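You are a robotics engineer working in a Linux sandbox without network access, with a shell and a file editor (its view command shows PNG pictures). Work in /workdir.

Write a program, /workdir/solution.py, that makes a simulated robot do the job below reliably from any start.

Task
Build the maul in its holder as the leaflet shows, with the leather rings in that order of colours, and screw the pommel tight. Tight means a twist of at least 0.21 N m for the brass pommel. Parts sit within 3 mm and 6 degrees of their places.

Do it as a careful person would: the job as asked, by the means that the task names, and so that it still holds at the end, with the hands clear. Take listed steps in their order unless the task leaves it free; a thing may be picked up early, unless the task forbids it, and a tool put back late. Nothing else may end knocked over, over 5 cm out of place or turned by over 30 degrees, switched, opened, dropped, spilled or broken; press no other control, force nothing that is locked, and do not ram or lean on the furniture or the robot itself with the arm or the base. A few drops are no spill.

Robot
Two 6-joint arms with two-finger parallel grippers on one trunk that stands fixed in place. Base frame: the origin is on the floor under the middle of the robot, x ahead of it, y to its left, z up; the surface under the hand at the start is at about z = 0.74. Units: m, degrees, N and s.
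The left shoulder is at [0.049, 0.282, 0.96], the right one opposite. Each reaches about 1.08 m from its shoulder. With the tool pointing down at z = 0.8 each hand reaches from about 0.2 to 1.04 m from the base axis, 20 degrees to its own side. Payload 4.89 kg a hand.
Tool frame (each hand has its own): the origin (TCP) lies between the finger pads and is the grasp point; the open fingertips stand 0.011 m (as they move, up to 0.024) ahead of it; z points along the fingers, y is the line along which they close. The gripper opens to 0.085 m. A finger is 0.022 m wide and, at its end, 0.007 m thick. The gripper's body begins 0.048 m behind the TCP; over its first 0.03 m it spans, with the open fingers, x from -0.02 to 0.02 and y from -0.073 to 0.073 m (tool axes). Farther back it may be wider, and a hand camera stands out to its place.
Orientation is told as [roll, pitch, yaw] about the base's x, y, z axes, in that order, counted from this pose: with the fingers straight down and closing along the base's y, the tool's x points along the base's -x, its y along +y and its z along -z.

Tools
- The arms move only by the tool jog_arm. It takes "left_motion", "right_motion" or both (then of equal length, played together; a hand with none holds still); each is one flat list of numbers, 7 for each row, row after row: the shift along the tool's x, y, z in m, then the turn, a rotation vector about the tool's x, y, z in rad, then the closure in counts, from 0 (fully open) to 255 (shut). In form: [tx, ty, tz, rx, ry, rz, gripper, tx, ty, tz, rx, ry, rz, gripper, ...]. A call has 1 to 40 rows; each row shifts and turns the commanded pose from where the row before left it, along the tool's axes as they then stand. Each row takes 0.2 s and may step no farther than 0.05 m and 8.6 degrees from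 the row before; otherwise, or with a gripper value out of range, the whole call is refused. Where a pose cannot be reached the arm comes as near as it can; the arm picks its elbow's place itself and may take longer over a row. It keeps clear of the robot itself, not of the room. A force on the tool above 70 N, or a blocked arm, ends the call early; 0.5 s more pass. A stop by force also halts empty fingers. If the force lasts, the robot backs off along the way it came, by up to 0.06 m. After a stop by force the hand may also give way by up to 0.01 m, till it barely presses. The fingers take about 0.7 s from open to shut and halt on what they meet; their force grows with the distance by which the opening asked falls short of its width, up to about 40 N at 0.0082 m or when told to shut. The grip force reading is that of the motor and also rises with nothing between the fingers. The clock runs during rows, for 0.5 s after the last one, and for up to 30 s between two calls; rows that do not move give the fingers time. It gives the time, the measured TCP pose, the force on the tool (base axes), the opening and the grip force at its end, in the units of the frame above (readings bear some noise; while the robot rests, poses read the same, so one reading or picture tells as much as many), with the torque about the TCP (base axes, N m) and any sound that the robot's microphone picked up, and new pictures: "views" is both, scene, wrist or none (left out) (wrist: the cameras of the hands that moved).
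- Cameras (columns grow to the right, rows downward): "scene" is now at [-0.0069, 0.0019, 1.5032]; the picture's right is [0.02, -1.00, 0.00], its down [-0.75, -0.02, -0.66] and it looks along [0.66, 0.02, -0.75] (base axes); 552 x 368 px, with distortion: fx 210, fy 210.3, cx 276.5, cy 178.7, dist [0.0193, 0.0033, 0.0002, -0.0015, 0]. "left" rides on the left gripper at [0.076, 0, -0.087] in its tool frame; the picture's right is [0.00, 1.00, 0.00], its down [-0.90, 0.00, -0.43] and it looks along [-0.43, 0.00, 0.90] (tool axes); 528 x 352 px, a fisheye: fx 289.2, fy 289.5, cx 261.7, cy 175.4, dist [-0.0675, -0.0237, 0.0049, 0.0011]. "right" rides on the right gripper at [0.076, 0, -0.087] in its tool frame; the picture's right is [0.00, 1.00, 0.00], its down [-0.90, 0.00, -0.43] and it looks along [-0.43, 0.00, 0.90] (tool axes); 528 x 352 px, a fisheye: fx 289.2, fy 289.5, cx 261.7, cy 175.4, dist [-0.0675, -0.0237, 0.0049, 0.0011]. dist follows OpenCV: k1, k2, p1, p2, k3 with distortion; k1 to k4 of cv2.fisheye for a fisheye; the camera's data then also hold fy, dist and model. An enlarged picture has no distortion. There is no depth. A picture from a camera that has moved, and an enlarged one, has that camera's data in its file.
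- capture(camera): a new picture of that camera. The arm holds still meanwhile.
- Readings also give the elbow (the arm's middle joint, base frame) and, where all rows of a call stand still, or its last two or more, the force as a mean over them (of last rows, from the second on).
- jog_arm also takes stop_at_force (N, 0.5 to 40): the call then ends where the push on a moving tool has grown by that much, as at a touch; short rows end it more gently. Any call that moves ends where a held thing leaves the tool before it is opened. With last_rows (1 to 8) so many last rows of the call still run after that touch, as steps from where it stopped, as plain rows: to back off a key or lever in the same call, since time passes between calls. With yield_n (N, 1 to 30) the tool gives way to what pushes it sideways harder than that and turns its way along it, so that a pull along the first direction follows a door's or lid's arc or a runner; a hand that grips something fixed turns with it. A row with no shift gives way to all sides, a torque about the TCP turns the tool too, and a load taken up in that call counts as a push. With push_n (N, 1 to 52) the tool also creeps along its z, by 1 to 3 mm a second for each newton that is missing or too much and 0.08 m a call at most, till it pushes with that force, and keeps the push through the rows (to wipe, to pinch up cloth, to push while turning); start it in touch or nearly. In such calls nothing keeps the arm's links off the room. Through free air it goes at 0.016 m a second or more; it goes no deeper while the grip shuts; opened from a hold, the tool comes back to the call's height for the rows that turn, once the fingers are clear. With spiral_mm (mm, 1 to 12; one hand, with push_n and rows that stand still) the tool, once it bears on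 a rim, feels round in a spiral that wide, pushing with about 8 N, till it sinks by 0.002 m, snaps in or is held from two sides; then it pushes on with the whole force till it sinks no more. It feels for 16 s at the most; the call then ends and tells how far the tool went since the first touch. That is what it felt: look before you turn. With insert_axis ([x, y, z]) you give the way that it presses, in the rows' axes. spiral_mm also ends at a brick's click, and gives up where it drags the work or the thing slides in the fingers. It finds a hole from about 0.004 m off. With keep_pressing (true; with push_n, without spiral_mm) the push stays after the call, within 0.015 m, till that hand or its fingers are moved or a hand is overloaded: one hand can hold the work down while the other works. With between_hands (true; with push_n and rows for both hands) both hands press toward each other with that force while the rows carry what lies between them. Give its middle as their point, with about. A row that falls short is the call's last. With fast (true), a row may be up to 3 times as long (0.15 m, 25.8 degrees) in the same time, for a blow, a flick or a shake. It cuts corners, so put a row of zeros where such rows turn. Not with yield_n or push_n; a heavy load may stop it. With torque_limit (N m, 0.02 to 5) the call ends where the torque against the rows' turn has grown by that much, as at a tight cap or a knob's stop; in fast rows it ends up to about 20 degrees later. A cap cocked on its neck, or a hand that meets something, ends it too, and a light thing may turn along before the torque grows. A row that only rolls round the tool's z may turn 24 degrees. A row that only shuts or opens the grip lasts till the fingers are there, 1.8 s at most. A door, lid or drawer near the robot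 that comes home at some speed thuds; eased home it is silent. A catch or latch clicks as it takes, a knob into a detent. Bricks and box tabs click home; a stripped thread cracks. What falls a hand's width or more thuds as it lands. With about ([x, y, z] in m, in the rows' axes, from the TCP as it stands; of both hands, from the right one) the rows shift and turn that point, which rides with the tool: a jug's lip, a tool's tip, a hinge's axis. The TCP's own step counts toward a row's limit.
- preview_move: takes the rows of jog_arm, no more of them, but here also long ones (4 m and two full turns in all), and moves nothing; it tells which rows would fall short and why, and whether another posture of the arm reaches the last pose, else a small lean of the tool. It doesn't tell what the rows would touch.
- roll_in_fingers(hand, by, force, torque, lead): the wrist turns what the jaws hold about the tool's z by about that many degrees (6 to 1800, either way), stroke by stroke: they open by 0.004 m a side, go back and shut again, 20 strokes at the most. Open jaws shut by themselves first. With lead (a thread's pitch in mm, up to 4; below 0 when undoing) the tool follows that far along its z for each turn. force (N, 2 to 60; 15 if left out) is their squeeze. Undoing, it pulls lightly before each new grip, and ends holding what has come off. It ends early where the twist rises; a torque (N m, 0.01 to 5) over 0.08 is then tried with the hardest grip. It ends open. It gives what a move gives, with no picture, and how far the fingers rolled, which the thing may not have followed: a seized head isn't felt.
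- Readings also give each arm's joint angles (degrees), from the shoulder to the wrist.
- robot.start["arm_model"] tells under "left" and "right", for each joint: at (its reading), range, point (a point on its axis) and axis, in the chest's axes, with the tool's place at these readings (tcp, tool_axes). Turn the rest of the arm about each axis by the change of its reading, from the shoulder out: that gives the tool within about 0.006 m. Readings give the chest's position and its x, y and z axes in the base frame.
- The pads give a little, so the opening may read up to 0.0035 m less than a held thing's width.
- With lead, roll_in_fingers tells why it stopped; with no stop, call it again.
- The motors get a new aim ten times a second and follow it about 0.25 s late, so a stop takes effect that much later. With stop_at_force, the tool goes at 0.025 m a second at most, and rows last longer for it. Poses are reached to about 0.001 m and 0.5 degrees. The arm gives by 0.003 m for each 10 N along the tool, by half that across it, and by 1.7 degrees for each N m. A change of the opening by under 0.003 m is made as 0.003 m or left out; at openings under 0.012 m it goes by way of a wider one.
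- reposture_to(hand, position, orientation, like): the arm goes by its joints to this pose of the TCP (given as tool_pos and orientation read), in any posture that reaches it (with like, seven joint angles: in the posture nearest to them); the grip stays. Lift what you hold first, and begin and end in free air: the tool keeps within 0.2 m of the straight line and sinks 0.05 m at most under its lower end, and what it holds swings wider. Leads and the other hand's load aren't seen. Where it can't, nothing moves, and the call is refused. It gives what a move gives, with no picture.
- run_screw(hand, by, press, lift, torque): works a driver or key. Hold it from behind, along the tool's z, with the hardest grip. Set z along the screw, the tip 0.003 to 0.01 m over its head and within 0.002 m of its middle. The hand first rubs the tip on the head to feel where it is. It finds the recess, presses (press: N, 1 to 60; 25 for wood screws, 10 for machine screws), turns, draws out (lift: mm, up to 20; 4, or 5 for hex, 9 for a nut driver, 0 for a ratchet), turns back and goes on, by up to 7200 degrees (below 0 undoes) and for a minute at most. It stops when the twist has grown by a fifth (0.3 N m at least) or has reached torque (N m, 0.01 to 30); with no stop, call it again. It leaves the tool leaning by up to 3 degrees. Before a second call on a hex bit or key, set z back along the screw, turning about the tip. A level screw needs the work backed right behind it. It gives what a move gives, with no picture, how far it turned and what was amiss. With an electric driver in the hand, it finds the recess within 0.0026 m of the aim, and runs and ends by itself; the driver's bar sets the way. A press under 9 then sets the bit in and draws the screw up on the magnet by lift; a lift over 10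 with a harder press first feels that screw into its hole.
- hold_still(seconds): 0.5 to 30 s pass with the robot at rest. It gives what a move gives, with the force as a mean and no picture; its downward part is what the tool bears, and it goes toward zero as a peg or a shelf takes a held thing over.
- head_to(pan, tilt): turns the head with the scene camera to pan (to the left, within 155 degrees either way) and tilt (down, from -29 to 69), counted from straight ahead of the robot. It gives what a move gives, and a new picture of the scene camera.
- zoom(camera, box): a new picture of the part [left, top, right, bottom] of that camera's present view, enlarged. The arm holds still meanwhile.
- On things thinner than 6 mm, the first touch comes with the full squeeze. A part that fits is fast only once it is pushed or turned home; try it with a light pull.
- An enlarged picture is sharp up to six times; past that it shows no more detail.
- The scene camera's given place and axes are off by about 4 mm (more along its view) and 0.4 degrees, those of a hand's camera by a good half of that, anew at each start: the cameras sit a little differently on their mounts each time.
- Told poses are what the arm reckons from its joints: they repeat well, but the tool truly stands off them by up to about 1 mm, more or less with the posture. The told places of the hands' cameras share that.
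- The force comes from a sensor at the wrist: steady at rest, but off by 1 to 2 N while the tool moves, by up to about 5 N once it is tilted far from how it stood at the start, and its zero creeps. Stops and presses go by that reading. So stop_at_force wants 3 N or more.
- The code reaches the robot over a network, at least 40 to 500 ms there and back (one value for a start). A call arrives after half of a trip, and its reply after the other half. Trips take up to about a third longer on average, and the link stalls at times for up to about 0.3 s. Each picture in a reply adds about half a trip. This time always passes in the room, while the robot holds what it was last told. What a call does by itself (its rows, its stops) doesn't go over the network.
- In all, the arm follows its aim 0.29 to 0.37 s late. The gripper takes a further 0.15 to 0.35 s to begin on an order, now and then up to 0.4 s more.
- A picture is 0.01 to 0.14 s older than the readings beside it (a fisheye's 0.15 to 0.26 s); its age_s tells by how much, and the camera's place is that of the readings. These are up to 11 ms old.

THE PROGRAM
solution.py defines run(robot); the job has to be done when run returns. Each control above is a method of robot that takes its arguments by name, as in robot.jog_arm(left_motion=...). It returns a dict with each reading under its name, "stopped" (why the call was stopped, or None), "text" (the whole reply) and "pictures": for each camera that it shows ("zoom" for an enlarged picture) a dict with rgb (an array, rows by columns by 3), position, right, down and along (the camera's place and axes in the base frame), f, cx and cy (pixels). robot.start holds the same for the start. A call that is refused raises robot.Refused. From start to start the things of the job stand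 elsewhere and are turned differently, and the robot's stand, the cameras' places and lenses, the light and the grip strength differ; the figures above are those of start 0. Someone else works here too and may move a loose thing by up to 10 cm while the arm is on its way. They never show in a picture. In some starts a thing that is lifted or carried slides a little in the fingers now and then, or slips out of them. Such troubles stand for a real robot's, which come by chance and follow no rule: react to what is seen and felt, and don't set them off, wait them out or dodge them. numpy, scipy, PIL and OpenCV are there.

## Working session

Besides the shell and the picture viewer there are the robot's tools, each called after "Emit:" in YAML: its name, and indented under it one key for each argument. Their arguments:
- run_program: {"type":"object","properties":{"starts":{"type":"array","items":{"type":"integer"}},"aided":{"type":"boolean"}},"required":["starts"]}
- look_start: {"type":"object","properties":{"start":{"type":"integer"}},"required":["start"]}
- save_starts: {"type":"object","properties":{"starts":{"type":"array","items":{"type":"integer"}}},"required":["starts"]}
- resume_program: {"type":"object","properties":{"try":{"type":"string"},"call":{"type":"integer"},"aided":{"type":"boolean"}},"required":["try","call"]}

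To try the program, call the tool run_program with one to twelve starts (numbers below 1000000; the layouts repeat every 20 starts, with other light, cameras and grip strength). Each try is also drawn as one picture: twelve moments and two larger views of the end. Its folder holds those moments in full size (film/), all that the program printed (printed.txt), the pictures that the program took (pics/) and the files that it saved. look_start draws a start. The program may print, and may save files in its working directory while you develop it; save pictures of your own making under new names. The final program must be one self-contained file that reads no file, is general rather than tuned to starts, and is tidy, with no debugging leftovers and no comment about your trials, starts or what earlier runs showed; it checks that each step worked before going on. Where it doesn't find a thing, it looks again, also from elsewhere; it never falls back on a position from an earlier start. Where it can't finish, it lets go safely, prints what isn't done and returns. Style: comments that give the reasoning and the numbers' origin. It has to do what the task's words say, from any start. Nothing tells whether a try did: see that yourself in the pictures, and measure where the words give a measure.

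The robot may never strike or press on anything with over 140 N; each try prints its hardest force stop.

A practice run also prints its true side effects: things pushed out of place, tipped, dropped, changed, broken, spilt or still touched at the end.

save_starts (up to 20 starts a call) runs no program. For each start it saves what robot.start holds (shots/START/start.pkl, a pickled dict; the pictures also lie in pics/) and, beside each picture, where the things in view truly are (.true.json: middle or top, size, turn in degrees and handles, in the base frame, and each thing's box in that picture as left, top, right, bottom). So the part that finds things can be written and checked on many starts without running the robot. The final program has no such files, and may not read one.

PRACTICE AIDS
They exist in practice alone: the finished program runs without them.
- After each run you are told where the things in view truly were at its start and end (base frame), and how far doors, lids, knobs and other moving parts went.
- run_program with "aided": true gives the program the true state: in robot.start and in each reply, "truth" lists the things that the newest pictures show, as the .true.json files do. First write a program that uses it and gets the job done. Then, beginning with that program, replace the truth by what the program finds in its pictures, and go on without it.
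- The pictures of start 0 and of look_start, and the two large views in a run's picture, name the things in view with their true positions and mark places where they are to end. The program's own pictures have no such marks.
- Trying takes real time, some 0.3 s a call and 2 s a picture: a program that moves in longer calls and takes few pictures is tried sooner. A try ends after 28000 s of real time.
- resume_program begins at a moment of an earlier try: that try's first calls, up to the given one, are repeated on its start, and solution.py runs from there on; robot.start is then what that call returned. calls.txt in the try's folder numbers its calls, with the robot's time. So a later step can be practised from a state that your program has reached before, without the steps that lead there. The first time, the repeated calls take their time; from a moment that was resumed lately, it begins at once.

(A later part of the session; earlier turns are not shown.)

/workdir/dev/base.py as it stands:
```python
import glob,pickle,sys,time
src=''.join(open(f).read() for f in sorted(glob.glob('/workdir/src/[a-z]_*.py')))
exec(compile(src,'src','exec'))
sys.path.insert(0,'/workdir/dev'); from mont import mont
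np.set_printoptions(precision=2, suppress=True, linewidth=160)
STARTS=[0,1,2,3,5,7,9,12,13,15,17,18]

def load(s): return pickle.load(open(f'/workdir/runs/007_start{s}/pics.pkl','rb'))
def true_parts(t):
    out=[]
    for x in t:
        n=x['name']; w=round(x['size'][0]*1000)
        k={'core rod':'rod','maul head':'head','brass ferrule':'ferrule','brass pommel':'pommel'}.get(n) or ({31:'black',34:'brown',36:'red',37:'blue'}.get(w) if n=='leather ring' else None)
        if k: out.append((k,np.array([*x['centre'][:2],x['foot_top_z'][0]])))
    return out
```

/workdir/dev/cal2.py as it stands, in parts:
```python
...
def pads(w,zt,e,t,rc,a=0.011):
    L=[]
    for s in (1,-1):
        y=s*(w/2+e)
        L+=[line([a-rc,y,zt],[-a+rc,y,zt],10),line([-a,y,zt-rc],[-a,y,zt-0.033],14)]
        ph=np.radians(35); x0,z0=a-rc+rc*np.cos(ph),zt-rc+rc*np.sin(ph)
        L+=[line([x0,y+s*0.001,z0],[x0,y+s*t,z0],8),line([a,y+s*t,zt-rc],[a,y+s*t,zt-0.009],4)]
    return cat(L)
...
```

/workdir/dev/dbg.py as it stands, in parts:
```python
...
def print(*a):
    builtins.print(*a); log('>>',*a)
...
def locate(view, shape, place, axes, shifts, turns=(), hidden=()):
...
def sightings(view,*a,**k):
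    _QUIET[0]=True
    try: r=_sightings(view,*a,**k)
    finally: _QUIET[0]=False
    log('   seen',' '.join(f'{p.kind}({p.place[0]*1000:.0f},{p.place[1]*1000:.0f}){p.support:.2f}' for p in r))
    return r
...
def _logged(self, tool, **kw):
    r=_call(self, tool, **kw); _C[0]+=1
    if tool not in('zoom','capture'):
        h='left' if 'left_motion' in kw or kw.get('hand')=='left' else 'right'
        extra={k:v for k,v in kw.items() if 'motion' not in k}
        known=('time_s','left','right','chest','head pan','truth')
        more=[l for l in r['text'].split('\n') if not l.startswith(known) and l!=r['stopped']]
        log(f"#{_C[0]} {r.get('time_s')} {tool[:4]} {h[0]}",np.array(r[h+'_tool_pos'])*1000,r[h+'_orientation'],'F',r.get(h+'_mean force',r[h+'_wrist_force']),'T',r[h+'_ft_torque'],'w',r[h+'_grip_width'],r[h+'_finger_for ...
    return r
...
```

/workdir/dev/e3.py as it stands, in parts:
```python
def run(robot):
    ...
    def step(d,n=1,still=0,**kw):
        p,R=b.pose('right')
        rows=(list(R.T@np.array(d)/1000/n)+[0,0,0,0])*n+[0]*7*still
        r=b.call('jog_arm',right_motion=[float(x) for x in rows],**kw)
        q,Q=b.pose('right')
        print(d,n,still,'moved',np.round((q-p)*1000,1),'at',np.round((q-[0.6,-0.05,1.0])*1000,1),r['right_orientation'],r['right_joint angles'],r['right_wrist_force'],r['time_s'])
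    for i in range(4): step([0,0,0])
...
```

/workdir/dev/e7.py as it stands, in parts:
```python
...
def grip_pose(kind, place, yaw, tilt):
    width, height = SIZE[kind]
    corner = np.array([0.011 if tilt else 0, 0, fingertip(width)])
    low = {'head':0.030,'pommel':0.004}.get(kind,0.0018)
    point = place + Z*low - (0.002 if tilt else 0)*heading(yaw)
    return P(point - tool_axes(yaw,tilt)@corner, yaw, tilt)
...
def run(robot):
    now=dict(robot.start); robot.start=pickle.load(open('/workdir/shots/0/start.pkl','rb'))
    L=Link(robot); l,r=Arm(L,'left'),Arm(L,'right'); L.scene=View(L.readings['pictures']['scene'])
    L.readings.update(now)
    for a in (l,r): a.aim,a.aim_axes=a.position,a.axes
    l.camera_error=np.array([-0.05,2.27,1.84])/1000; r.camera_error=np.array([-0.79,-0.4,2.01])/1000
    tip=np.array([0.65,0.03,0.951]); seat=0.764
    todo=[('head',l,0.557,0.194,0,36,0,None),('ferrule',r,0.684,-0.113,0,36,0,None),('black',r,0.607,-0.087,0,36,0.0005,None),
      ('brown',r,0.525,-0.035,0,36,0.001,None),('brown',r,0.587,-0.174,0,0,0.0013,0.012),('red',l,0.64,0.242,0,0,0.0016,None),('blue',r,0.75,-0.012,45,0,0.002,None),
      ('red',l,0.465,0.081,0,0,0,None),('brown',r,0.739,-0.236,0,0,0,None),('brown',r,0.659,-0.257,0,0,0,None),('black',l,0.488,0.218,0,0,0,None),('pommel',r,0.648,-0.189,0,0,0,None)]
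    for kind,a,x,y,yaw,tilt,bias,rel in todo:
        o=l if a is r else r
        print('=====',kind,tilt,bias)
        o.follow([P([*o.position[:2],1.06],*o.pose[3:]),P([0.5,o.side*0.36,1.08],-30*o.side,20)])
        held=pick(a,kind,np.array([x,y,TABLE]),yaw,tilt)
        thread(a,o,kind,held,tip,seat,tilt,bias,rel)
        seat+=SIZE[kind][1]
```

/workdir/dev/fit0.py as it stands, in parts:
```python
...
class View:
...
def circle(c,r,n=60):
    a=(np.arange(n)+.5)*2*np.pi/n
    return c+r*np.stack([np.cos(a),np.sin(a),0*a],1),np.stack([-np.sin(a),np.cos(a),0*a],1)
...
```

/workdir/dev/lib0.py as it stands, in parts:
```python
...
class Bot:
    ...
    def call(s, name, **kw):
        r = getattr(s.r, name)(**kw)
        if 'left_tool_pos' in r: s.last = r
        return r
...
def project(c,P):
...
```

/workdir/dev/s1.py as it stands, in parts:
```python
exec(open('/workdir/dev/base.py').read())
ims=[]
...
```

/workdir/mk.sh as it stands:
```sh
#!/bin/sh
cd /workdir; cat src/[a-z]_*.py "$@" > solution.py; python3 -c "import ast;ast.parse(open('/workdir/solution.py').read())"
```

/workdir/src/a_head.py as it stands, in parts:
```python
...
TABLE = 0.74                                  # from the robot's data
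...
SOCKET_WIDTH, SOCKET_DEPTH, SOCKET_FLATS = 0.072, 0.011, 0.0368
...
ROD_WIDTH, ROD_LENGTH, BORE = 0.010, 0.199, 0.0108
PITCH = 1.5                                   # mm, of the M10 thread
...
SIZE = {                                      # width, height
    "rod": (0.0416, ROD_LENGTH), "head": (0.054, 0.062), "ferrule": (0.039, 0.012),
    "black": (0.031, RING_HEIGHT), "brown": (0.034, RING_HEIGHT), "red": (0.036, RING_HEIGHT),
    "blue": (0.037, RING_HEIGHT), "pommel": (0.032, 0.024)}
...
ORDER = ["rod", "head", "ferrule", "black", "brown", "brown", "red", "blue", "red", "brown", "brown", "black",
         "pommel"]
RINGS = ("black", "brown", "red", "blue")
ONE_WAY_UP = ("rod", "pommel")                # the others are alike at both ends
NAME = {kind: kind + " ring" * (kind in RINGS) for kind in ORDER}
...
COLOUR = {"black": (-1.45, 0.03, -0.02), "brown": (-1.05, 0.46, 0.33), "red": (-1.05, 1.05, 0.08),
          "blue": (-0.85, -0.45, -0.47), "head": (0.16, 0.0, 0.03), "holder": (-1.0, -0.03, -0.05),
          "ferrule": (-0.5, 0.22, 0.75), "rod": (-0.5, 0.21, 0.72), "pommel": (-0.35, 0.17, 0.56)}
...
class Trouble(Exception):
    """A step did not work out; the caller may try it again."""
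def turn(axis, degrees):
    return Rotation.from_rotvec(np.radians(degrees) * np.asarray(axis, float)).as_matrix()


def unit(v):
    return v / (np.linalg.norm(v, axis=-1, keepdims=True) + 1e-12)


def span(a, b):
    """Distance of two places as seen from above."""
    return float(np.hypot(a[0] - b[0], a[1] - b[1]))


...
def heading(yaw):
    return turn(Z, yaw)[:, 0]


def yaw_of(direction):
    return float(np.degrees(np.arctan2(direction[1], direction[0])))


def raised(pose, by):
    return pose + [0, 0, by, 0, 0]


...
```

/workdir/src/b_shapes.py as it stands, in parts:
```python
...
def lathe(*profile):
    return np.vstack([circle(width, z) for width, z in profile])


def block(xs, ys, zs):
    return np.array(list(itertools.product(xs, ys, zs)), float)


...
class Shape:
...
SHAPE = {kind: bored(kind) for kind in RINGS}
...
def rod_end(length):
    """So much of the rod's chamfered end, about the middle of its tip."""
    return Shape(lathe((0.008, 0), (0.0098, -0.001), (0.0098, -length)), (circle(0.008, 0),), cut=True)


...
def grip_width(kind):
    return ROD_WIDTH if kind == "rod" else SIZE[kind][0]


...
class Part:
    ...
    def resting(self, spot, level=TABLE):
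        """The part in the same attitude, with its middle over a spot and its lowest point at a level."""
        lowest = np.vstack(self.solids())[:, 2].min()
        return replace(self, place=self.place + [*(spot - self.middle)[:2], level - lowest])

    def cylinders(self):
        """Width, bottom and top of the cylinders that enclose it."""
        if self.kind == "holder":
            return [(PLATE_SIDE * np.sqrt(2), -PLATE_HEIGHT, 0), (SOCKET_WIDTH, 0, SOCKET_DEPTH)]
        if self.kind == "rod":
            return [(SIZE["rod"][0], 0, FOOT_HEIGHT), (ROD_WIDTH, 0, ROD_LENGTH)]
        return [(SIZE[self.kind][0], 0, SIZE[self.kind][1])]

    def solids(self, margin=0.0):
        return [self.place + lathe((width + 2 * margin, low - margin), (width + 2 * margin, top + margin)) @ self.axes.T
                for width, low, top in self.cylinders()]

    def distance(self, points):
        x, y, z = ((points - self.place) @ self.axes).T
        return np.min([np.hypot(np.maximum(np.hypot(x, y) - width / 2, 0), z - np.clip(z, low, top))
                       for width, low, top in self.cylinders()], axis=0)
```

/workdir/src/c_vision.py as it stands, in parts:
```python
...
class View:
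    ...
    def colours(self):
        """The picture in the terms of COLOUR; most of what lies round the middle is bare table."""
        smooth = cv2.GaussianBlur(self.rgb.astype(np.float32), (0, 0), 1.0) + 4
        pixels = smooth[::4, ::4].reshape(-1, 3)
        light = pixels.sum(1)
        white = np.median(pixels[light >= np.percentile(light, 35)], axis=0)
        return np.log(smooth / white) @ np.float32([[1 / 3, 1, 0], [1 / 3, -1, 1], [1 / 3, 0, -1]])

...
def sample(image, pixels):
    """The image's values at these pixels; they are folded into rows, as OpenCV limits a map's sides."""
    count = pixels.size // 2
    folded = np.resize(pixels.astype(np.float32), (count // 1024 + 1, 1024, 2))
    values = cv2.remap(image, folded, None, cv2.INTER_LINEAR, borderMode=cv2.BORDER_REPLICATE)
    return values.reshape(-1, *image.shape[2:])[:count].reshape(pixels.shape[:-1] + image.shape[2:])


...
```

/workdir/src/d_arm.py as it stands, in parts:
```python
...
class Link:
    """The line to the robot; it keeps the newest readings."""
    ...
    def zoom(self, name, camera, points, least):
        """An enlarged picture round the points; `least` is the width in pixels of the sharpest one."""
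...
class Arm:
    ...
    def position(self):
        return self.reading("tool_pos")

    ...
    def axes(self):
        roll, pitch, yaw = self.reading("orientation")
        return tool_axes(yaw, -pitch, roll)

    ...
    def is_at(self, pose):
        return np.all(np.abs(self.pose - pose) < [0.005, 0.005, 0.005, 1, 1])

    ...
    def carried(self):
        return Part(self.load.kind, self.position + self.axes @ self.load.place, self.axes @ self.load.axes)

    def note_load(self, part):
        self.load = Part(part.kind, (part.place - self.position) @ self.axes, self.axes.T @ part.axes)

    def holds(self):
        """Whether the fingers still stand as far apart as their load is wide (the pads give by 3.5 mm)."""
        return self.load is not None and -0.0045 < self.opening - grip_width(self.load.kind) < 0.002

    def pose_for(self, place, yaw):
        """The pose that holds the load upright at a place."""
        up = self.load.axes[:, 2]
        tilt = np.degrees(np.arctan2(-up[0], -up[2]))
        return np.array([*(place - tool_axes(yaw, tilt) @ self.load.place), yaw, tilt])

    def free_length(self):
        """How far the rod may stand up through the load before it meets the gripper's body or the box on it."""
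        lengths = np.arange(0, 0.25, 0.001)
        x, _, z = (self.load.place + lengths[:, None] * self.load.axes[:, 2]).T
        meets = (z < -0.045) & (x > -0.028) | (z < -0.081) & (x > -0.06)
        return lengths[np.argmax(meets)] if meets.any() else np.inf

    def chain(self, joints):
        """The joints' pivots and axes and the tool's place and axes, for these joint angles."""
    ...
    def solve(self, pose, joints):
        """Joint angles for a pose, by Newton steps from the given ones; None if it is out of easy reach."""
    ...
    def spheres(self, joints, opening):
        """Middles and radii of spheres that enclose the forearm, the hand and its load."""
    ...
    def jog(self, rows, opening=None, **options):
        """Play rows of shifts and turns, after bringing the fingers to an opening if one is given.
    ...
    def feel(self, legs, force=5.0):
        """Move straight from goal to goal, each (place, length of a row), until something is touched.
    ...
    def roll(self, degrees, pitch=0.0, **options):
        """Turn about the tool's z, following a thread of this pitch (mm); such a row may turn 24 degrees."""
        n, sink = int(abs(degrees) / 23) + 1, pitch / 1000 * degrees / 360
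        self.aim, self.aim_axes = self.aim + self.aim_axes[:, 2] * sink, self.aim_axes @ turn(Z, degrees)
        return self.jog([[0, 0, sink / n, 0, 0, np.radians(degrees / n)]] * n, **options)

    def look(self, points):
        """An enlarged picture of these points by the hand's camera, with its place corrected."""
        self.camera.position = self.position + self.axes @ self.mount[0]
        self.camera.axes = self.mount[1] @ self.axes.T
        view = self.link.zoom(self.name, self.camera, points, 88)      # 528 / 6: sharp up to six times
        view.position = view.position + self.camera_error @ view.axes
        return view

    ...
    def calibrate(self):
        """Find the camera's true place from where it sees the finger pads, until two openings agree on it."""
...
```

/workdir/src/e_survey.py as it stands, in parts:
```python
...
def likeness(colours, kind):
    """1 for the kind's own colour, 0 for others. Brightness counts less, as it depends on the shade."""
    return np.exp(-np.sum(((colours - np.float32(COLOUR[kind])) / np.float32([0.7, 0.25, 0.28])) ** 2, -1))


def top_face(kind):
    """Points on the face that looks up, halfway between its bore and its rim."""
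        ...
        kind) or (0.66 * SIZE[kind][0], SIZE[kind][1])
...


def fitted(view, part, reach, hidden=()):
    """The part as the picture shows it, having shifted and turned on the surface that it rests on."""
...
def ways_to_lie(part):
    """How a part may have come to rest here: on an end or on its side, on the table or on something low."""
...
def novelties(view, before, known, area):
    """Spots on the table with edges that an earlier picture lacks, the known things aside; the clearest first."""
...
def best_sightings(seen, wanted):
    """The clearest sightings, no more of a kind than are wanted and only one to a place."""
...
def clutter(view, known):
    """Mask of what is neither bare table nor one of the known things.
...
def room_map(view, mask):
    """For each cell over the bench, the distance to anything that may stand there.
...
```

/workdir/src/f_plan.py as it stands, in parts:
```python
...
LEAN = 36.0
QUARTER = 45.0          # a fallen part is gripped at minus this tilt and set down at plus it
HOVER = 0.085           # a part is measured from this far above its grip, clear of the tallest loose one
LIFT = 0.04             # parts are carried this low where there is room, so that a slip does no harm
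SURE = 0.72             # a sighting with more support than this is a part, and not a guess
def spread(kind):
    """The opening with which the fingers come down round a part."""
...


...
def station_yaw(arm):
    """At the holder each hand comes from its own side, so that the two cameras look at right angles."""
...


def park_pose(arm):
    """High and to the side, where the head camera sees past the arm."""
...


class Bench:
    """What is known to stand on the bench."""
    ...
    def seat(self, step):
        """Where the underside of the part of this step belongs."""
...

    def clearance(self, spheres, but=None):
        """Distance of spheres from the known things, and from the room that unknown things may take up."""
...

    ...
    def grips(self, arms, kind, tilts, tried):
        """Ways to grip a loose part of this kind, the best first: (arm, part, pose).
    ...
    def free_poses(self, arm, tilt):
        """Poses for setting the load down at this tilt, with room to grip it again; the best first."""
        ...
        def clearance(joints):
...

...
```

```bash
cd /workdir && cat > src/g_job.py <<'EOF'
# ---- The job ----------------------------------------------------------------------------------------
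AREA = (0.27, 0.96, -0.48, 0.48)      # the part of the bench that the hands can reach down to
ABOVE_TIP = 0.036                     # from here a hand's own camera sees the rod's tip past its load
POMMEL_DROP = 0.004                   # the pommel's thread begins this far up its bore
TIGHT = 0.21                          # N m, as the task asks; the wrist's sensor is good to about 0.02
WRIST_END = 165.0                     # the last joint's stops are at 175 degrees


class Job:
    def __init__(self, robot):
        self.link = Link(robot)
        self.arms = [Arm(self.link, "left"), Arm(self.link, "right")]
        self.bench = Bench()
        self.head_camera, self.first_view = None, None
        self.drift = np.zeros(3)      # what the head camera's places are off by
        self.tried = []               # the grips tried in this step
        self.taken_from = None        # the pose in which the load can be put back; None once it must stay
        self.over_seat = False        # whether the part of this step has been over its seat

    @property
    def step(self):
        return len(self.bench.built)

    @property
    def tip(self):
        return self.bench.holder.place + Z * ROD_LENGTH

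    def other(self, arm):
        return self.arms[arm is self.arms[0]]

    # -- Moving about
    def park(self, arm):
        goal = park_pose(arm)
        if not arm.is_at(goal):
            route = self.bench.room is not None and self.bench.route(arm, goal, self.other(arm), arm.opening)
            # Without a map: straight up is always free, and 1.04 m is above the rod and the leaflets.
            arm.follow(route or [raised(arm.pose, max(0.0, 1.04 - arm.position[2])), goal])

    def travel(self, arm, goal, opening=None):
        width, other = opening or arm.opening, self.other(arm)
        route = self.bench.route(arm, goal, other, width)
        if route is None and other.load is None:
            self.park(other)
            route = self.bench.route(arm, goal, other, width)
        if route is None:
            raise Trouble(f"the {arm.name} arm has no free way")
        arm.follow(route, opening)

    def hover(self, arm, pose, height, opening=None):
        """Go to a height above a pose, with the other arm out of the way of coming down to it."""
        joints, other = arm.solve(pose, arm.joints), self.other(arm)
        if joints is None or other.distance(arm.spheres(joints, 0.085)) < 0.01:
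            self.park(other)
        self.travel(arm, raised(pose, height), opening)

    def post(self, arm):
        """Where a hand stands to watch the rod from the side."""
        yaw = station_yaw(arm)
        return np.array([*(self.tip + Z * 0.03 - heading(yaw) * 0.12), yaw, LEAN])

    def watch(self, arm):
        if not arm.is_at(self.post(arm)) or arm.opening < 0.06:
            self.travel(arm, self.post(arm), 0.075)

    # -- Finding things
    def head_view(self, points):
        view = self.link.zoom("scene", self.head_camera, points, 92)        # 552 / 6: sharp up to six times
        view.position = view.position + self.drift
        return view

    def scan(self, kinds):
        """Sightings by the head camera, in two enlarged halves of the bench."""
        seen = []
        for ys in ((AREA[2], 0.02), (-0.02, AREA[3])):
            view = self.head_view(block(AREA[:2], (ys[0] - 0.04, ys[1] + 0.04), (TABLE, TABLE + 0.07)))
            seen += sightings(view, kinds, (*AREA[:2], *ys))
        return seen

    def search(self, kinds):
        """Sightings by the hands' cameras from above, one quarter of the bench after another."""
        for x, arm in itertools.product((0.72, 0.46), self.arms):
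            arm.follow([np.array([x - 0.04, 0.2 * arm.side, 1.1, 0, 0])], 0.085)
            area = (x - 0.2, x + 0.2, *sorted((-0.03 * arm.side, 0.42 * arm.side)))
            view = arm.look(block(area[:2], area[2:], [TABLE]))
            self.park(arm)
            yield sightings(view, kinds, area)

    def find_holder(self):
        """Find the socket and measure it from close by. That also tells how far off the head camera is."""
        self.head_camera = View(self.link.call("head_to", pan=0, tilt=50)["pictures"]["scene"])
        from_head = self.scan({"holder"})
        for seen in itertools.chain([from_head], self.search({"holder"})):
            for guess, arm in itertools.product(best_sightings(seen, ["holder"] * 2), self.arms):
                arm.follow([np.array([*(guess.place + Z * 0.29), station_yaw(arm), 0])], 0.075)     # above all else
                holder = fitted(arm.look(guess.place + circle(SOCKET_WIDTH + 0.06, 0.005)), guess, 0.028)
                self.park(arm)
                if holder.support > SURE:
                    self.bench.holder, self.drift = holder, (holder.place - guess.place) * (seen is from_head)
                    return
        raise Trouble("the holder was not found")

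    def survey(self):
        """Find the loose parts, and map whatever else stands on the bench."""
        bench, wanted = self.bench, ORDER[self.step:]
        fixed = [bench.holder, *bench.built]
        for arm in self.arms:
            self.park(arm)
        wide = self.head_view(np.vstack([block((0.28, 0.95), (-0.62, 0.62), [TABLE]), [0.95, 0, TABLE + 0.3]]))
        seen = []
        for more in itertools.chain([self.scan(set(wanted))], self.search(set(wanted))):
            seen += [part for part in more if span(part.place, bench.holder.place) > SOCKET_WIDTH / 2]
            # What lies in the midst of other things is likely a drawing, or belongs to another kit.
            crowded = clutter(wide, seen + fixed)
            rated = [replace(part, support=part.support - 0.3 * sample(crowded, wide.project(part.place)))
                     for part in seen]
            bench.loose = best_sightings(rated, wanted)
            sure = [part for part in bench.loose if part.support > SURE]
            if len(sure) == len(wanted):
                break
        if self.first_view and wanted[0] not in [part.kind for part in sure]:
            # The next part is not standing anywhere, so it has fallen over: look where the bench has changed.
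            guess = Part(wanted[0], np.zeros(3), np.eye(3))
            bench.loose += [replace(guess.resting(spot), support=SURE - 0.04 * (1 + rank))
                            for rank, spot in enumerate(novelties(wide, self.first_view, sure + fixed, AREA))]
        self.first_view = self.first_view or wide
        bench.room = room_map(wide, clutter(wide, bench.loose + fixed))

    # -- Taking a part and putting it down
    def measure(self, arm, part, anyhow):
        """A loose part as the hand over it sees it; None if it is not there. `anyhow`: it may lie in any way."""
        kind, guessed = part.kind, part.support <= SURE
        width, height = SIZE[kind][0], part.cylinders()[0][2]
        size = 2 * ROD_LENGTH if kind == "rod" and (guessed or not part.upright) else width + 0.03 + 0.02 * guessed
        view = arm.look(part.middle + lathe((size, -height / 2), (size, height / 2)))
        reach = 0.02 if guessed else 0.012
        seen = fitted(view, part, reach, arm.fingers())
        # A part that stands as expected has a support of 0.85 or more; the pale head has 0.6.
        if anyhow and (guessed or seen.support < (0.55 if kind == "head" else 0.85)):
            best = max((fitted(view, way, reach, arm.fingers()) for way in ways_to_lie(part)),
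                       key=lambda way: way.support)
            seen = best if best.support > seen.support + 0.08 else seen
        colour = np.median(sample(view.colours(), view.project(seen.place + top_face(kind) @ seen.axes.T)), axis=0)
        if seen.support > 0.5 and (kind not in RINGS or max(RINGS, key=lambda ring: likeness(colour, ring)) == kind):
            return replace(seen, support=1.0)
        return None

    def choose_grip(self, kind):
        depth = self.tip[2] - self.bench.seat(self.step)[2]
        if kind == "pommel":
            tilts = [(0.0, 0.0)]                       # it is turned by the last joint
        elif kind == "rod":
            tilts = [(0.0, 0.01), (18.0, 0.0)]         # tilted any more, the camera loses sight of its foot
        else:                                          # upright, a low part would have to slide the last of the way
            tilts = [(LEAN, 0.09 if kind == "head" else 0.012 if depth > 0.064 else -0.005), (0.0, 0.0)]
        for arm, part, pose in self.bench.grips(self.arms, kind, tilts, self.tried)[:20]:
            if self.bench.route(arm, raised(pose, HOVER), None, spread(kind)):
                self.tried.append(pose)
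                return arm, part, pose
        raise Trouble(f"no {NAME[kind]} was found within reach")

    def reach_round(self, arm, part, pose):
        """Bring the open fingers down round a part; gives it as it is seen there, or None after going up again."""
        goal = grip_pose(part, *pose[3:])[:3]
        stopped = arm.feel([(goal + Z * (HOVER - 0.015), 0.02), (goal + Z * 0.004, 0.04), (goal, 0.002)], 6.0)
        if arm.position[2] - goal[2] < 0.003:
            if stopped:                                # it was the table
                arm.follow([raised(arm.pose, 0.003)])
            seen = self.measure(arm, part, anyhow=False)        # someone may have moved it meanwhile
            if seen and span(seen.place, part.place) < 0.003:
                return seen
        arm.follow([raised(arm.pose, goal[2] + HOVER - arm.position[2])])
        return None

    def take(self, kind):
        """Grip a part of this kind, however it lies, and lift it; gives the arm that holds it."""
        loose = self.bench.loose
        for _ in range(10):
            arm, part, pose = self.choose_grip(kind)
            self.hover(arm, pose, HOVER, spread(kind))
            seen = self.measure(arm, part, anyhow=True)
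            loose.remove(part)
            if seen is None and part.support > SURE:
                raise Trouble(f"the {NAME[kind]} is no longer where it was seen")
            if seen is None:
                continue
            loose[:] = [other for other in loose if other.support > SURE or other.kind != kind]
            as_planned = seen.axes[:, 2] @ part.axes[:, 2] > 0.995 and span(seen.place, part.place) < 0.012
            between = as_planned and self.reach_round(arm, seen, pose)
            if between:
                arm.jog([], grip_width(kind) - 0.009)           # 8.2 mm short of the width gives the full force
                arm.note_load(between)
                self.taken_from = arm.pose
                if not arm.holds():
                    raise Trouble(f"the grip missed the {NAME[kind]}")
                arm.follow([raised(arm.pose, LIFT)])
                return arm
            loose.append(seen)
        raise Trouble(f"no hand got round the {NAME[kind]}")

    def let_go(self, arm, then=()):
        """Open the fingers and draw them straight up, until they are above what they held and the rod in it."""
        top = np.vstack(arm.carried.solids())[:, 2].max()
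        if span(arm.position, self.tip) < 0.05:
            top = max(top, self.tip[2])
        opening, arm.load = min(max(arm.opening + 0.004, spread(arm.load.kind)), 0.085), None
        arm.follow([raised(arm.pose, max(0.02, top + 0.045 - arm.position[2])), *then], opening)

    def set_down(self, arm, pose):
        """Lower the load until it is felt to rest on the table, and let go of it."""
        self.hover(arm, pose, LIFT)
        arm.feel([(pose[:3] - Z * 0.008, 0.0015)], 4.0)         # slowly all the way: it may have slid in the fingers
        part = arm.carried
        if part.kind not in ONE_WAY_UP and part.axes[2, 2] < -0.9 or part.upright:
            part = replace(part, axes=turn(Z, yaw_of(part.axes[:, 0])))
        self.bench.loose.append(part.resting(arm.carried.middle))
        self.let_go(arm)

    def fetch(self, kind):
        """Take a part upright. One that has fallen over is first stood up again, a quarter turn at a time."""
        for _ in range(5):
            arm = self.take(kind)
            if arm.carried.upright:
                return arm
            # Where there was no room for a tilted grip, this only takes the part to a place that has it.
            poses = self.bench.free_poses(arm, QUARTER * (arm.pose[4] < -QUARTER / 2))
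            self.set_down(arm, next((pose for pose in poses[:20] if self.bench.route(
                arm, raised(pose, LIFT), None, arm.opening)), self.taken_from))
        raise Trouble(f"the {NAME[kind]} could not be stood up")

    # -- The rod
    def set_rod(self, arm):
        holder = self.bench.holder
        # A hexagon fits every 60 degrees: take the turn that is nearest to the hand's usual one.
        twist = yaw_of((holder.axes @ arm.carried.axes.T)[:, 0]) + arm.pose[3]
        yaw = station_yaw(arm) + (twist - station_yaw(arm) + 30) % 60 - 30
        above = holder.place + Z * (SOCKET_DEPTH + 0.008)
        self.travel(arm, arm.pose_for(above + Z * 0.015, yaw))
        self.over_seat = True
        for _ in range(8):
            view = arm.look(holder.place + lathe((SOCKET_WIDTH + 0.012, 0), (SOCKET_WIDTH, 0.04)))
            rod = arm.carried
            foot = locate(view, SHAPE["rod"], rod.place, rod.axes,
                          [(view.across(rod.place), 0.006), (Z, 0.04), (heading(yaw), 0.012)], [(Z, 6)], arm.fingers())
            if not arm.holds() or foot.support < 0.55:
                raise Trouble("the rod's foot is not to be seen under the hand")
            # The shaft runs from the foot through the grip, which shows whether it has swung in the fingers.
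            along = unit(rod.place + rod.axes[:, 2] * (ROD_LENGTH - 0.045) - foot.place)
            rod = Part("rod", foot.place, turn(np.cross(foot.axes[:, 2], along), np.degrees(1)) @ foot.axes)
            arm.note_load(rod)
            if rod.place[2] < above[2] - 0.004:        # it has slid down in the fingers
                arm.follow([raised(arm.pose, above[2] - rod.place[2])])
                continue
            socket = locate(view, Shape(SHAPE["holder"].body), holder.place, holder.axes,
                            [(X, 0.004), (Y, 0.004)], hidden=rod.solids(0.002) + arm.fingers())
            if socket.support < 0.55:
                raise Trouble("the socket is not to be seen round the rod's foot")
            # The socket's 0.4 mm a side lets the foot turn by 2 degrees, and takes up a lean of one.
            miss = (yaw_of((holder.axes @ rod.axes.T)[:, 0]) + 30) % 60 - 30
            if span(rod.place, socket.place) > 0.003 or abs(miss) > 0.6 or np.hypot(*along[:2]) > np.radians(1):
                arm.follow([arm.pose_for(socket.place * [1, 1, 0] + above * Z, arm.pose[3] + miss)])
                continue
            floor = arm.position + socket.place - rod.place
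            arm.feel([(floor + Z * (SOCKET_DEPTH + 0.003), 0.01), (floor - Z * 0.003, 0.0012)], 4.0)
            if arm.position[2] - floor[2] < SOCKET_DEPTH / 2:
                return self.let_go(arm)
            arm.follow([raised(arm.pose, 0.01)])
        raise Trouble("the rod's foot would not go into the socket")

    # -- Parts on the rod
    def compare(self, arm):
        """Where the rod's tip is, counted from the middle of the load's underside.

        Each hand's camera tells the offset across its line of sight; the other hand's also
        tells the height, and whether the load has tipped between the pads.
        """
        kind, other = arm.load.kind, self.other(arm)
        fingers = arm.fingers() + other.fingers()
        bare = min(0.025, self.tip[2] - self.bench.seat(self.step)[2] - 0.002)
        directions, offsets, heights = [], [], []
        for camera in (other, arm):
            part = arm.carried
            view = camera.look(np.vstack([*part.solids(0.008), self.tip + circle(0.02, -bare - 0.003)]))
            across = view.across(self.tip)
            depth = np.cross(across, Z)
            reach = 0.01 if camera is other else 0.005
            held = locate(view, SHAPE[kind], part.place, part.axes, [(across, reach), (Z, reach), (depth, 0.002)],
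                          [(depth, 12)] if camera is other else (), fingers)
            part = Part(kind, held.place - depth * ((held.place - part.place) @ depth), held.axes)
            # The tip's height is searched over less than half a pitch, or a crest of the thread may pass for it.
            end = locate(view, rod_end(bare), self.tip, np.eye(3), [(across, 0.007), (Z, 0.0006), (depth, 0.001)],
                         hidden=fingers + part.solids())
            if not arm.holds() or held.support < 0.45 or end.support < 0.45:
                raise Trouble(f"the {NAME[kind]} and the rod's tip were not both seen by the {camera.name} camera")
            arm.note_load(part)
            directions.append(across[:2])
            offsets.append((end.place - held.place) @ across)
            heights.append(end.place[2] - held.place[2])
        return np.array([*np.linalg.solve(directions, offsets), heights[0]])

    def line_up(self, arm):
        """Hold the load upright over the rod; gives the hand's place at which the two would meet."""
        for _ in range(4):
            offset = self.compare(arm)
            upright = arm.pose_for(arm.carried.place + offset + Z * ABOVE_TIP, station_yaw(arm))
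            if np.hypot(*offset[:2]) < 0.005 and abs(upright[4] - arm.pose[4]) < 2.0:
                return arm.position + offset
            arm.follow([upright])
        raise Trouble(f"the {NAME[arm.load.kind]} could not be lined up with the rod")

    def thread(self, arm):
        """Lead the load down the rod as far as the hand can go; tells whether it was felt to meet its seat."""
        kind = arm.load.kind
        self.travel(arm, arm.pose_for(self.tip + Z * ABOVE_TIP, station_yaw(arm)))
        self.over_seat = True
        self.watch(self.other(arm))
        depth = POMMEL_DROP if kind == "pommel" else self.tip[2] - self.bench.seat(self.step)[2]
        for _ in range(4):
            meet = self.line_up(arm)
            deepest = min(depth + 0.003, arm.free_length())
            legs = [(meet + Z * 0.012, 0.02), (meet + Z * 0.003, 0.02), (meet - Z * 0.005, 0.0012),
                    (meet - Z * max(0.005, deepest - 0.006), 0.04), (meet - Z * deepest, 0.0012)]
            stopped = arm.feel(legs)
            if stopped and arm.holds() and 0.006 < meet[2] - arm.position[2] < deepest - 0.008:     # it only rubbed
                stopped = arm.feel([(np.array([*arm.position[:2], meet[2] - deepest]), 0.003)], 12.0)
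            if not arm.holds():
                raise Trouble(f"the {NAME[kind]} slipped from the fingers")
            sunk = meet[2] - arm.position[2]
            if sunk > min(0.55 * depth, 0.006):
                return bool(stopped) and abs(sunk - depth) < 0.0025
            arm.follow([raised(arm.pose, sunk + ABOVE_TIP)])
        raise Trouble(f"the {NAME[kind]} would not go on the rod")

    def find_on_rod(self, arm, step, reach):
        """How far above its seat the hand's camera finds the part of a step; None if it does not find it."""
        kind, place = ORDER[step], self.bench.seat(step) + Z * (reach - 0.004)
        shape, hidden = SHAPE[kind], self.arms[0].fingers() + self.arms[1].fingers()
        if kind == "rod":
            shape, place = rod_end(0.03), place + Z * ROD_LENGTH
        elif kind != "pommel":
            hidden.append(place + lathe((0.013, SIZE[kind][1]), (0.013, self.tip[2] - place[2])))
        view = arm.look(place + np.vstack([shape.body * [1.4, 1.4, 1] + Z * z for z in (-reach, reach)]))
        across = view.across(place)
        fit = locate(view, shape, place, np.eye(3), [(across, 0.004), (Z, reach), (np.cross(across, Z), 0.001)],
                     hidden=hidden)
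        return fit.place[2] - place[2] + reach - 0.004 if fit.support > 0.5 else None

    def is_on_rod(self, first, reach=0.004):
        """Whether the part of this step is seen at its seat, by one hand or else by the other."""
        for arm in (first, self.other(first)):
            self.watch(arm)
            if self.find_on_rod(arm, self.step, reach) is not None:
                return True
        return False

    # -- The pommel
    def pommel_gap(self, arm):
        """The gap between the pommel and its seat, as the watching hand sees it; good to about 1 mm."""
        gap = self.find_on_rod(arm, self.step, 0.009)
        if gap is None:
            raise Trouble("the pommel is not to be seen on the rod")
        return gap

    def retake_pommel(self, arm):
        """Grip the pommel again where it stands on the rod."""
        self.watch(self.other(arm))
        pommel = Part("pommel", self.bench.seat(self.step) + Z * self.pommel_gap(self.other(arm)), np.eye(3))
        pose = grip_pose(pommel, station_yaw(arm), 0.0)
        self.travel(arm, raised(pose, LIFT), spread("pommel"))
        if arm.feel([(pose[:3], 0.004)]):
            raise Trouble("the fingers met something beside the pommel")
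        arm.jog([], grip_width("pommel") - 0.006)
        arm.note_load(pommel)
        self.taken_from = None

    def run_down(self, arm):
        """Screw the pommel down to the top ring, in strokes over the wrist's whole range and with a light grip."""
        width, watcher = grip_width("pommel"), self.other(arm)
        gap = self.pommel_gap(watcher)
        if gap > self.tip[2] - self.bench.seat(self.step)[2] - POMMEL_DROP / 3:
            raise Trouble("the pommel has not dropped onto the thread")
        self.taken_from = None        # from now on, lifting the pommel would lift the whole maul
        for _ in range(3):
            left = (gap + 0.002) / (PITCH / 1000) * 360
            while left > 0:
                if arm.wrist > WRIST_END - 60:
                    arm.roll(-WRIST_END - arm.wrist, opening=width + 0.008)
                    arm.jog([], width - 0.006)
                stroke = min(left, WRIST_END - arm.wrist)
                left = 0 if arm.roll(stroke, PITCH, torque_limit=0.1) else left - stroke
            gap, before = self.pommel_gap(watcher), gap
            if gap < 0.0015:
                return
            if gap > before - 0.0005:
                break
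        raise Trouble("the pommel did not follow the thread")

    def tighten(self, arm):
        """Turn on bit by bit with the hardest grip, to a good third more than is asked; gives the twist felt."""
        width, most = grip_width("pommel"), 0.0
        for _ in range(4):
            arm.roll(-45 - arm.wrist, opening=width + 0.008)
            idle = arm.twist
            arm.jog([], width - 0.01)
            while arm.wrist < 45 and most < 1.4 * TIGHT:
                arm.roll(4.0, PITCH)
                most = max(most, arm.twist - idle)
            if most > TIGHT + 0.04:   # a weak grip may slip before the full margin
                return most
        raise Trouble("the pommel did not come tight")

    # -- All steps
    def add(self, kind, again):
        """Fit the part of this step. On a new try it may turn out to be on the rod already."""
        on_rod = again and self.over_seat and self.is_on_rod(self.arms[0], 0.009 if kind == "pommel" else 0.004)
        if on_rod and kind != "pommel":
            return
        if on_rod:
            arm = self.arms[0]
            self.retake_pommel(arm)
        else:
            if again:
                self.survey()
            self.over_seat = False
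            arm = self.fetch(kind)
        felt_home = False
        if kind == "rod":
            self.set_rod(arm)
        elif kind == "pommel":
            if not on_rod:
                self.thread(arm)
            self.run_down(arm)
            print(f"The pommel took a twist of {self.tighten(arm):.2f} N m.")
            self.let_go(arm)
        else:
            felt_home = self.thread(arm)
            self.let_go(arm, [self.post(arm)])
        if not felt_home and not self.is_on_rod(self.other(arm)):
            raise Trouble(f"the {NAME[kind]} is not at its seat")

    def clear_hands(self):
        """After a trouble: put back what is still held, or let go of it where it has to stay."""
        for arm in self.arms:
            if arm.holds() and self.taken_from is not None:
                if self.bench.built and span(arm.position, self.tip) < 0.05:       # off the rod first, feeling its way
                    rise = self.tip[2] + ABOVE_TIP - arm.carried.place[2]
                    if rise > 0.005 and arm.feel([(arm.position + Z * rise, 0.004)], 4.0):
                        self.let_go(arm)
                        continue
                self.set_down(arm, self.taken_from)
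            elif arm.load:
                self.let_go(arm)

    def build(self):
        for arm in self.arms:
            self.park(arm)
            arm.calibrate()
        self.find_holder()
        self.survey()
        for kind in ORDER:
            self.tried, self.over_seat = [], False
            for attempt in range(8):
                try:
                    self.clear_hands()
                    self.add(kind, again=attempt > 0)
                    break
                except Trouble as trouble:
                    print(f"Step {self.step + 1}, {NAME[kind]}: {trouble}.")
            else:
                raise Trouble(f"the {NAME[kind]} could not be fitted")
            self.bench.built.append(Part(kind, self.bench.seat(self.step), np.eye(3)))


def run(robot):
    job = Job(robot)
    try:
        job.build()
        print("The maul is built and its pommel is tight.")
    except Trouble as trouble:
        print(f"Not finished: {trouble}. Still to do: {', '.join(NAME[kind] for kind in ORDER[job.step:])}.")
    try:
        job.clear_hands()
        for arm in job.arms:
            job.park(arm)
    except Trouble as trouble:
        print(f"The hands could not be taken clear: {trouble}.")
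EOF
cat > dev/p1.py <<'EOF'
exec(open('/workdir/dev/base.py').read())
class R: start=pickle.load(open('/workdir/shots/0/start.pkl','rb'))
def setarm(a,pose):
    j=a.solve(pose,a.joints); assert j is not None,pose
    r=a.link.readings; r[a.name+'_tool_pos']=pose[:3]; r[a.name+'_orientation']=[0,-pose[4],(pose[3]+180)%360-180]; r[a.name+'_joint angles']=np.insert(j,2,0)
NOTE=[]
def follow(a,poses,opening=None):
    if a.load and len(poses)>1: NOTE.append('h%d'%(1000*(poses[0][2] if len(poses)>4 else a.position[2])-740))
    for p in poses: setarm(a,p)
    if opening: a.link.readings[a.name+'_grip_width']=opening
    if a.is_at(park_pose(a)): NOTE.append('P')
Arm.follow=follow
def bench(s):
    d=load(s); seen=[]
    for i,area in enumerate([(0.55,0.93,-0.02,0.45),(0.55,0.93,-0.45,0.02),(0.28,0.58,-0.02,0.45),(0.28,0.58,-0.45,0.02)]):
        seen+=sightings(View(d[f't{i}']),list(COLOUR),area)
    v=View(d['wide']); cr=clutter(v,seen)
    parts=best_sightings([replace(p,support=p.support-0.3*sample(cr,v.project(p.place))) for p in seen],ORDER+['holder'])
    J=Job(R); b=J.bench; b.room=room_map(v,clutter(v,parts)); b.holder=[p for p in parts if p.kind=='holder'][0]; b.loose=[p for p in parts if p.kind!='holder']
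    return J,b
for s in STARTS:
    J,b=bench(s)
    for a in J.arms: setarm(a,park_pose(a))
    out=[]; t0=time.time(); low=min(p.support for p in b.loose)
    for k in ORDER:
        J.tried=[]; NOTE.clear()
        try:
            a,p,pose=J.choose_grip(k); o=J.other(a)
            kn,un=b.clearance(a.spheres(a.solve(pose,a.joints),spread(k)),but=p)
            J.hover(a,pose,HOVER,spread(k)); setarm(a,pose); a.link.readings[a.name+'_grip_width']=grip_width(k); b.loose.remove(p); a.note_load(p); setarm(a,raised(pose,LIFT))
            J.travel(a,a.pose_for(b.holder.place+Z*0.034 if k=='rod' else J.tip+Z*ABOVE_TIP,station_yaw(a))); J.watch(o)
            out.append(f"{k[:3]}{a.name[0].upper()}{pose[3]:.0f}/{pose[4]:.0f}"+(f"({kn*1000:.0f},{un*1000:.0f})" if min(kn,un)<0.008 else '')+''.join(NOTE))
        except Trouble as t: out.append(f'[{k}: {t}]')
        a.load=None; setarm(a,J.post(a)); b.built.append(Part(k,b.seat(J.step),np.eye(3)))
    print(s,f'{low:.2f}',' '.join(out),round(time.time()-t0),flush=True)
EOF
sed -i "s/'put_back','set_rod','thread','is_seated','screw'/'set_down','set_rod','thread','is_on_rod','run_down','tighten','retake_pommel'/; s/,'clear_hands')/)/" dev/dbg.py; timeout 550 python3 dev/p1.py
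```

```text
0 0.79 rodL-45/0h203 heaL-45/36 ferR-15/36h250 blaL-30/36h67 broL-45/36h67 broL-45/36Ph67 redL-45/36h67 bluR15/36(-9,20)h200 redL-45/0h65 broL-45/36P broL0/36(31,2)P blaL-45/0Ph65 pomL-45/0Ph67 7
1 0.78 rodL-45/0 heaL-15/36Ph250 ferL-45/36h66 blaL-30/36h67 broL-45/36h67 broL-45/36h67 redL-45/36h67 bluL-45/36Ph67 redL-45/0h65 broL-45/0Ph65 broL-45/0Ph65 blaL-45/0P pomL-45/0Ph67 5
2 0.75 rodL-30/18 heaL-45/36h92 ferR-15/36h200 blaL60/36Ph100 broL-45/36h67 broL-45/36Ph100 redL-45/36h100 bluL-45/36Ph67 redL-60/36(8,13)h67 broL-45/0Ph65 broL-15/36Ph200 blaL-60/0h65 pomL-45/0h67 6
3 0.76 rodR30/0h203 heaR-15/36h250 ferL15/36(24,-10)Ph150 blaL-90/36h67 broL-45/36h67 broL-45/36h67 redL-45/36h67 bluR-60/36 redL-45/0Ph65 broR45/0h65 broR45/0(14,-1)h65 blaL-15/36(28,-10)P [pommel: no pommel was found within reach] 8
5 0.68 rodR45/0 heaL-90/36 ferR-30/36h150 blaL-60/36h100 broL-45/36h67 broR-45/36 redL-45/36h100 bluR-60/36 redL-60/0h65 broL0/0h200 broL-45/0Ph65 blaR45/0h65 pomR30/0Ph67 6
7 0.74 rodR45/0h203 heaL-45/36h92 ferR0/0(6,20)h64 blaR0/36h200 broR45/36 broR30/36h200 redR0/36h200 bluL-60/36Ph67 redL-45/0h65 broL-45/0h65 broR-45/36 blaL-45/0h65 pomR45/0h67 5
9 0.84 rodR45/0 heaL-45/36h92 ferL30/36Ph66 blaL-90/36 broL-60/36h67 broL-45/36h67 redL-45/36h67 bluL-45/36h67 redL-45/0h65 broL-75/0h65 broL-45/0Ph65 blaR45/0h65 pomL-45/0P 4
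12 0.82 rodR15/0 heaL-45/36 ferL-45/36Ph100 blaL60/36 broL-45/36h67 broL-45/36h67 redL-45/36h67 bluL-45/36Ph67 redR45/0h65 broL-45/0Ph65 broL-45/0Ph65 blaR-30/36h150 pomL-30/0(18,-6)h67 5
13 0.76 rodR45/0h203 heaL-45/36h92 ferL30/36(7,12)Ph150 blaL-45/36h67 broL-45/36h67 broL-45/36Ph67 redL-45/36h67 bluL-120/0h250 redL-45/0Ph65 broR15/0h65 broL-45/0P blaL-45/36Ph67 pomR45/0h67 6
15 0.81 rodR45/0h203 heaL0/36 ferR-60/36 blaR45/36h67 broL-45/36h67 broR-15/36 redL-45/36h67 bluL-45/36Ph67 redL-45/0h65 broR60/0h65 broL-45/36(-7,30)h67 blaL-45/0h65 pomL-45/0(5,111)Ph67 5
17 0.83 rodR45/0h203 heaR45/36h92 ferL-45/36Ph100 blaL-60/36h67 broL-45/36h67 broL-45/36h67 redR30/36h250 bluL0/36h100 redR45/0h65 broR-30/36h250 broR-90/36 blaR90/0(3,32)h200 pomL-45/0Ph67 5
18 0.84 rodL-45/0h203 heaL-45/36h92 ferR-75/36 blaL-45/36h100 broL-45/36h67 broR-15/36 redL-30/36h67 bluR-30/36h200 redL-45/0h65 broL-45/0Ph65 broL-15/0(8,8)h65 blaR45/0h65 pomR45/0h67 6
```

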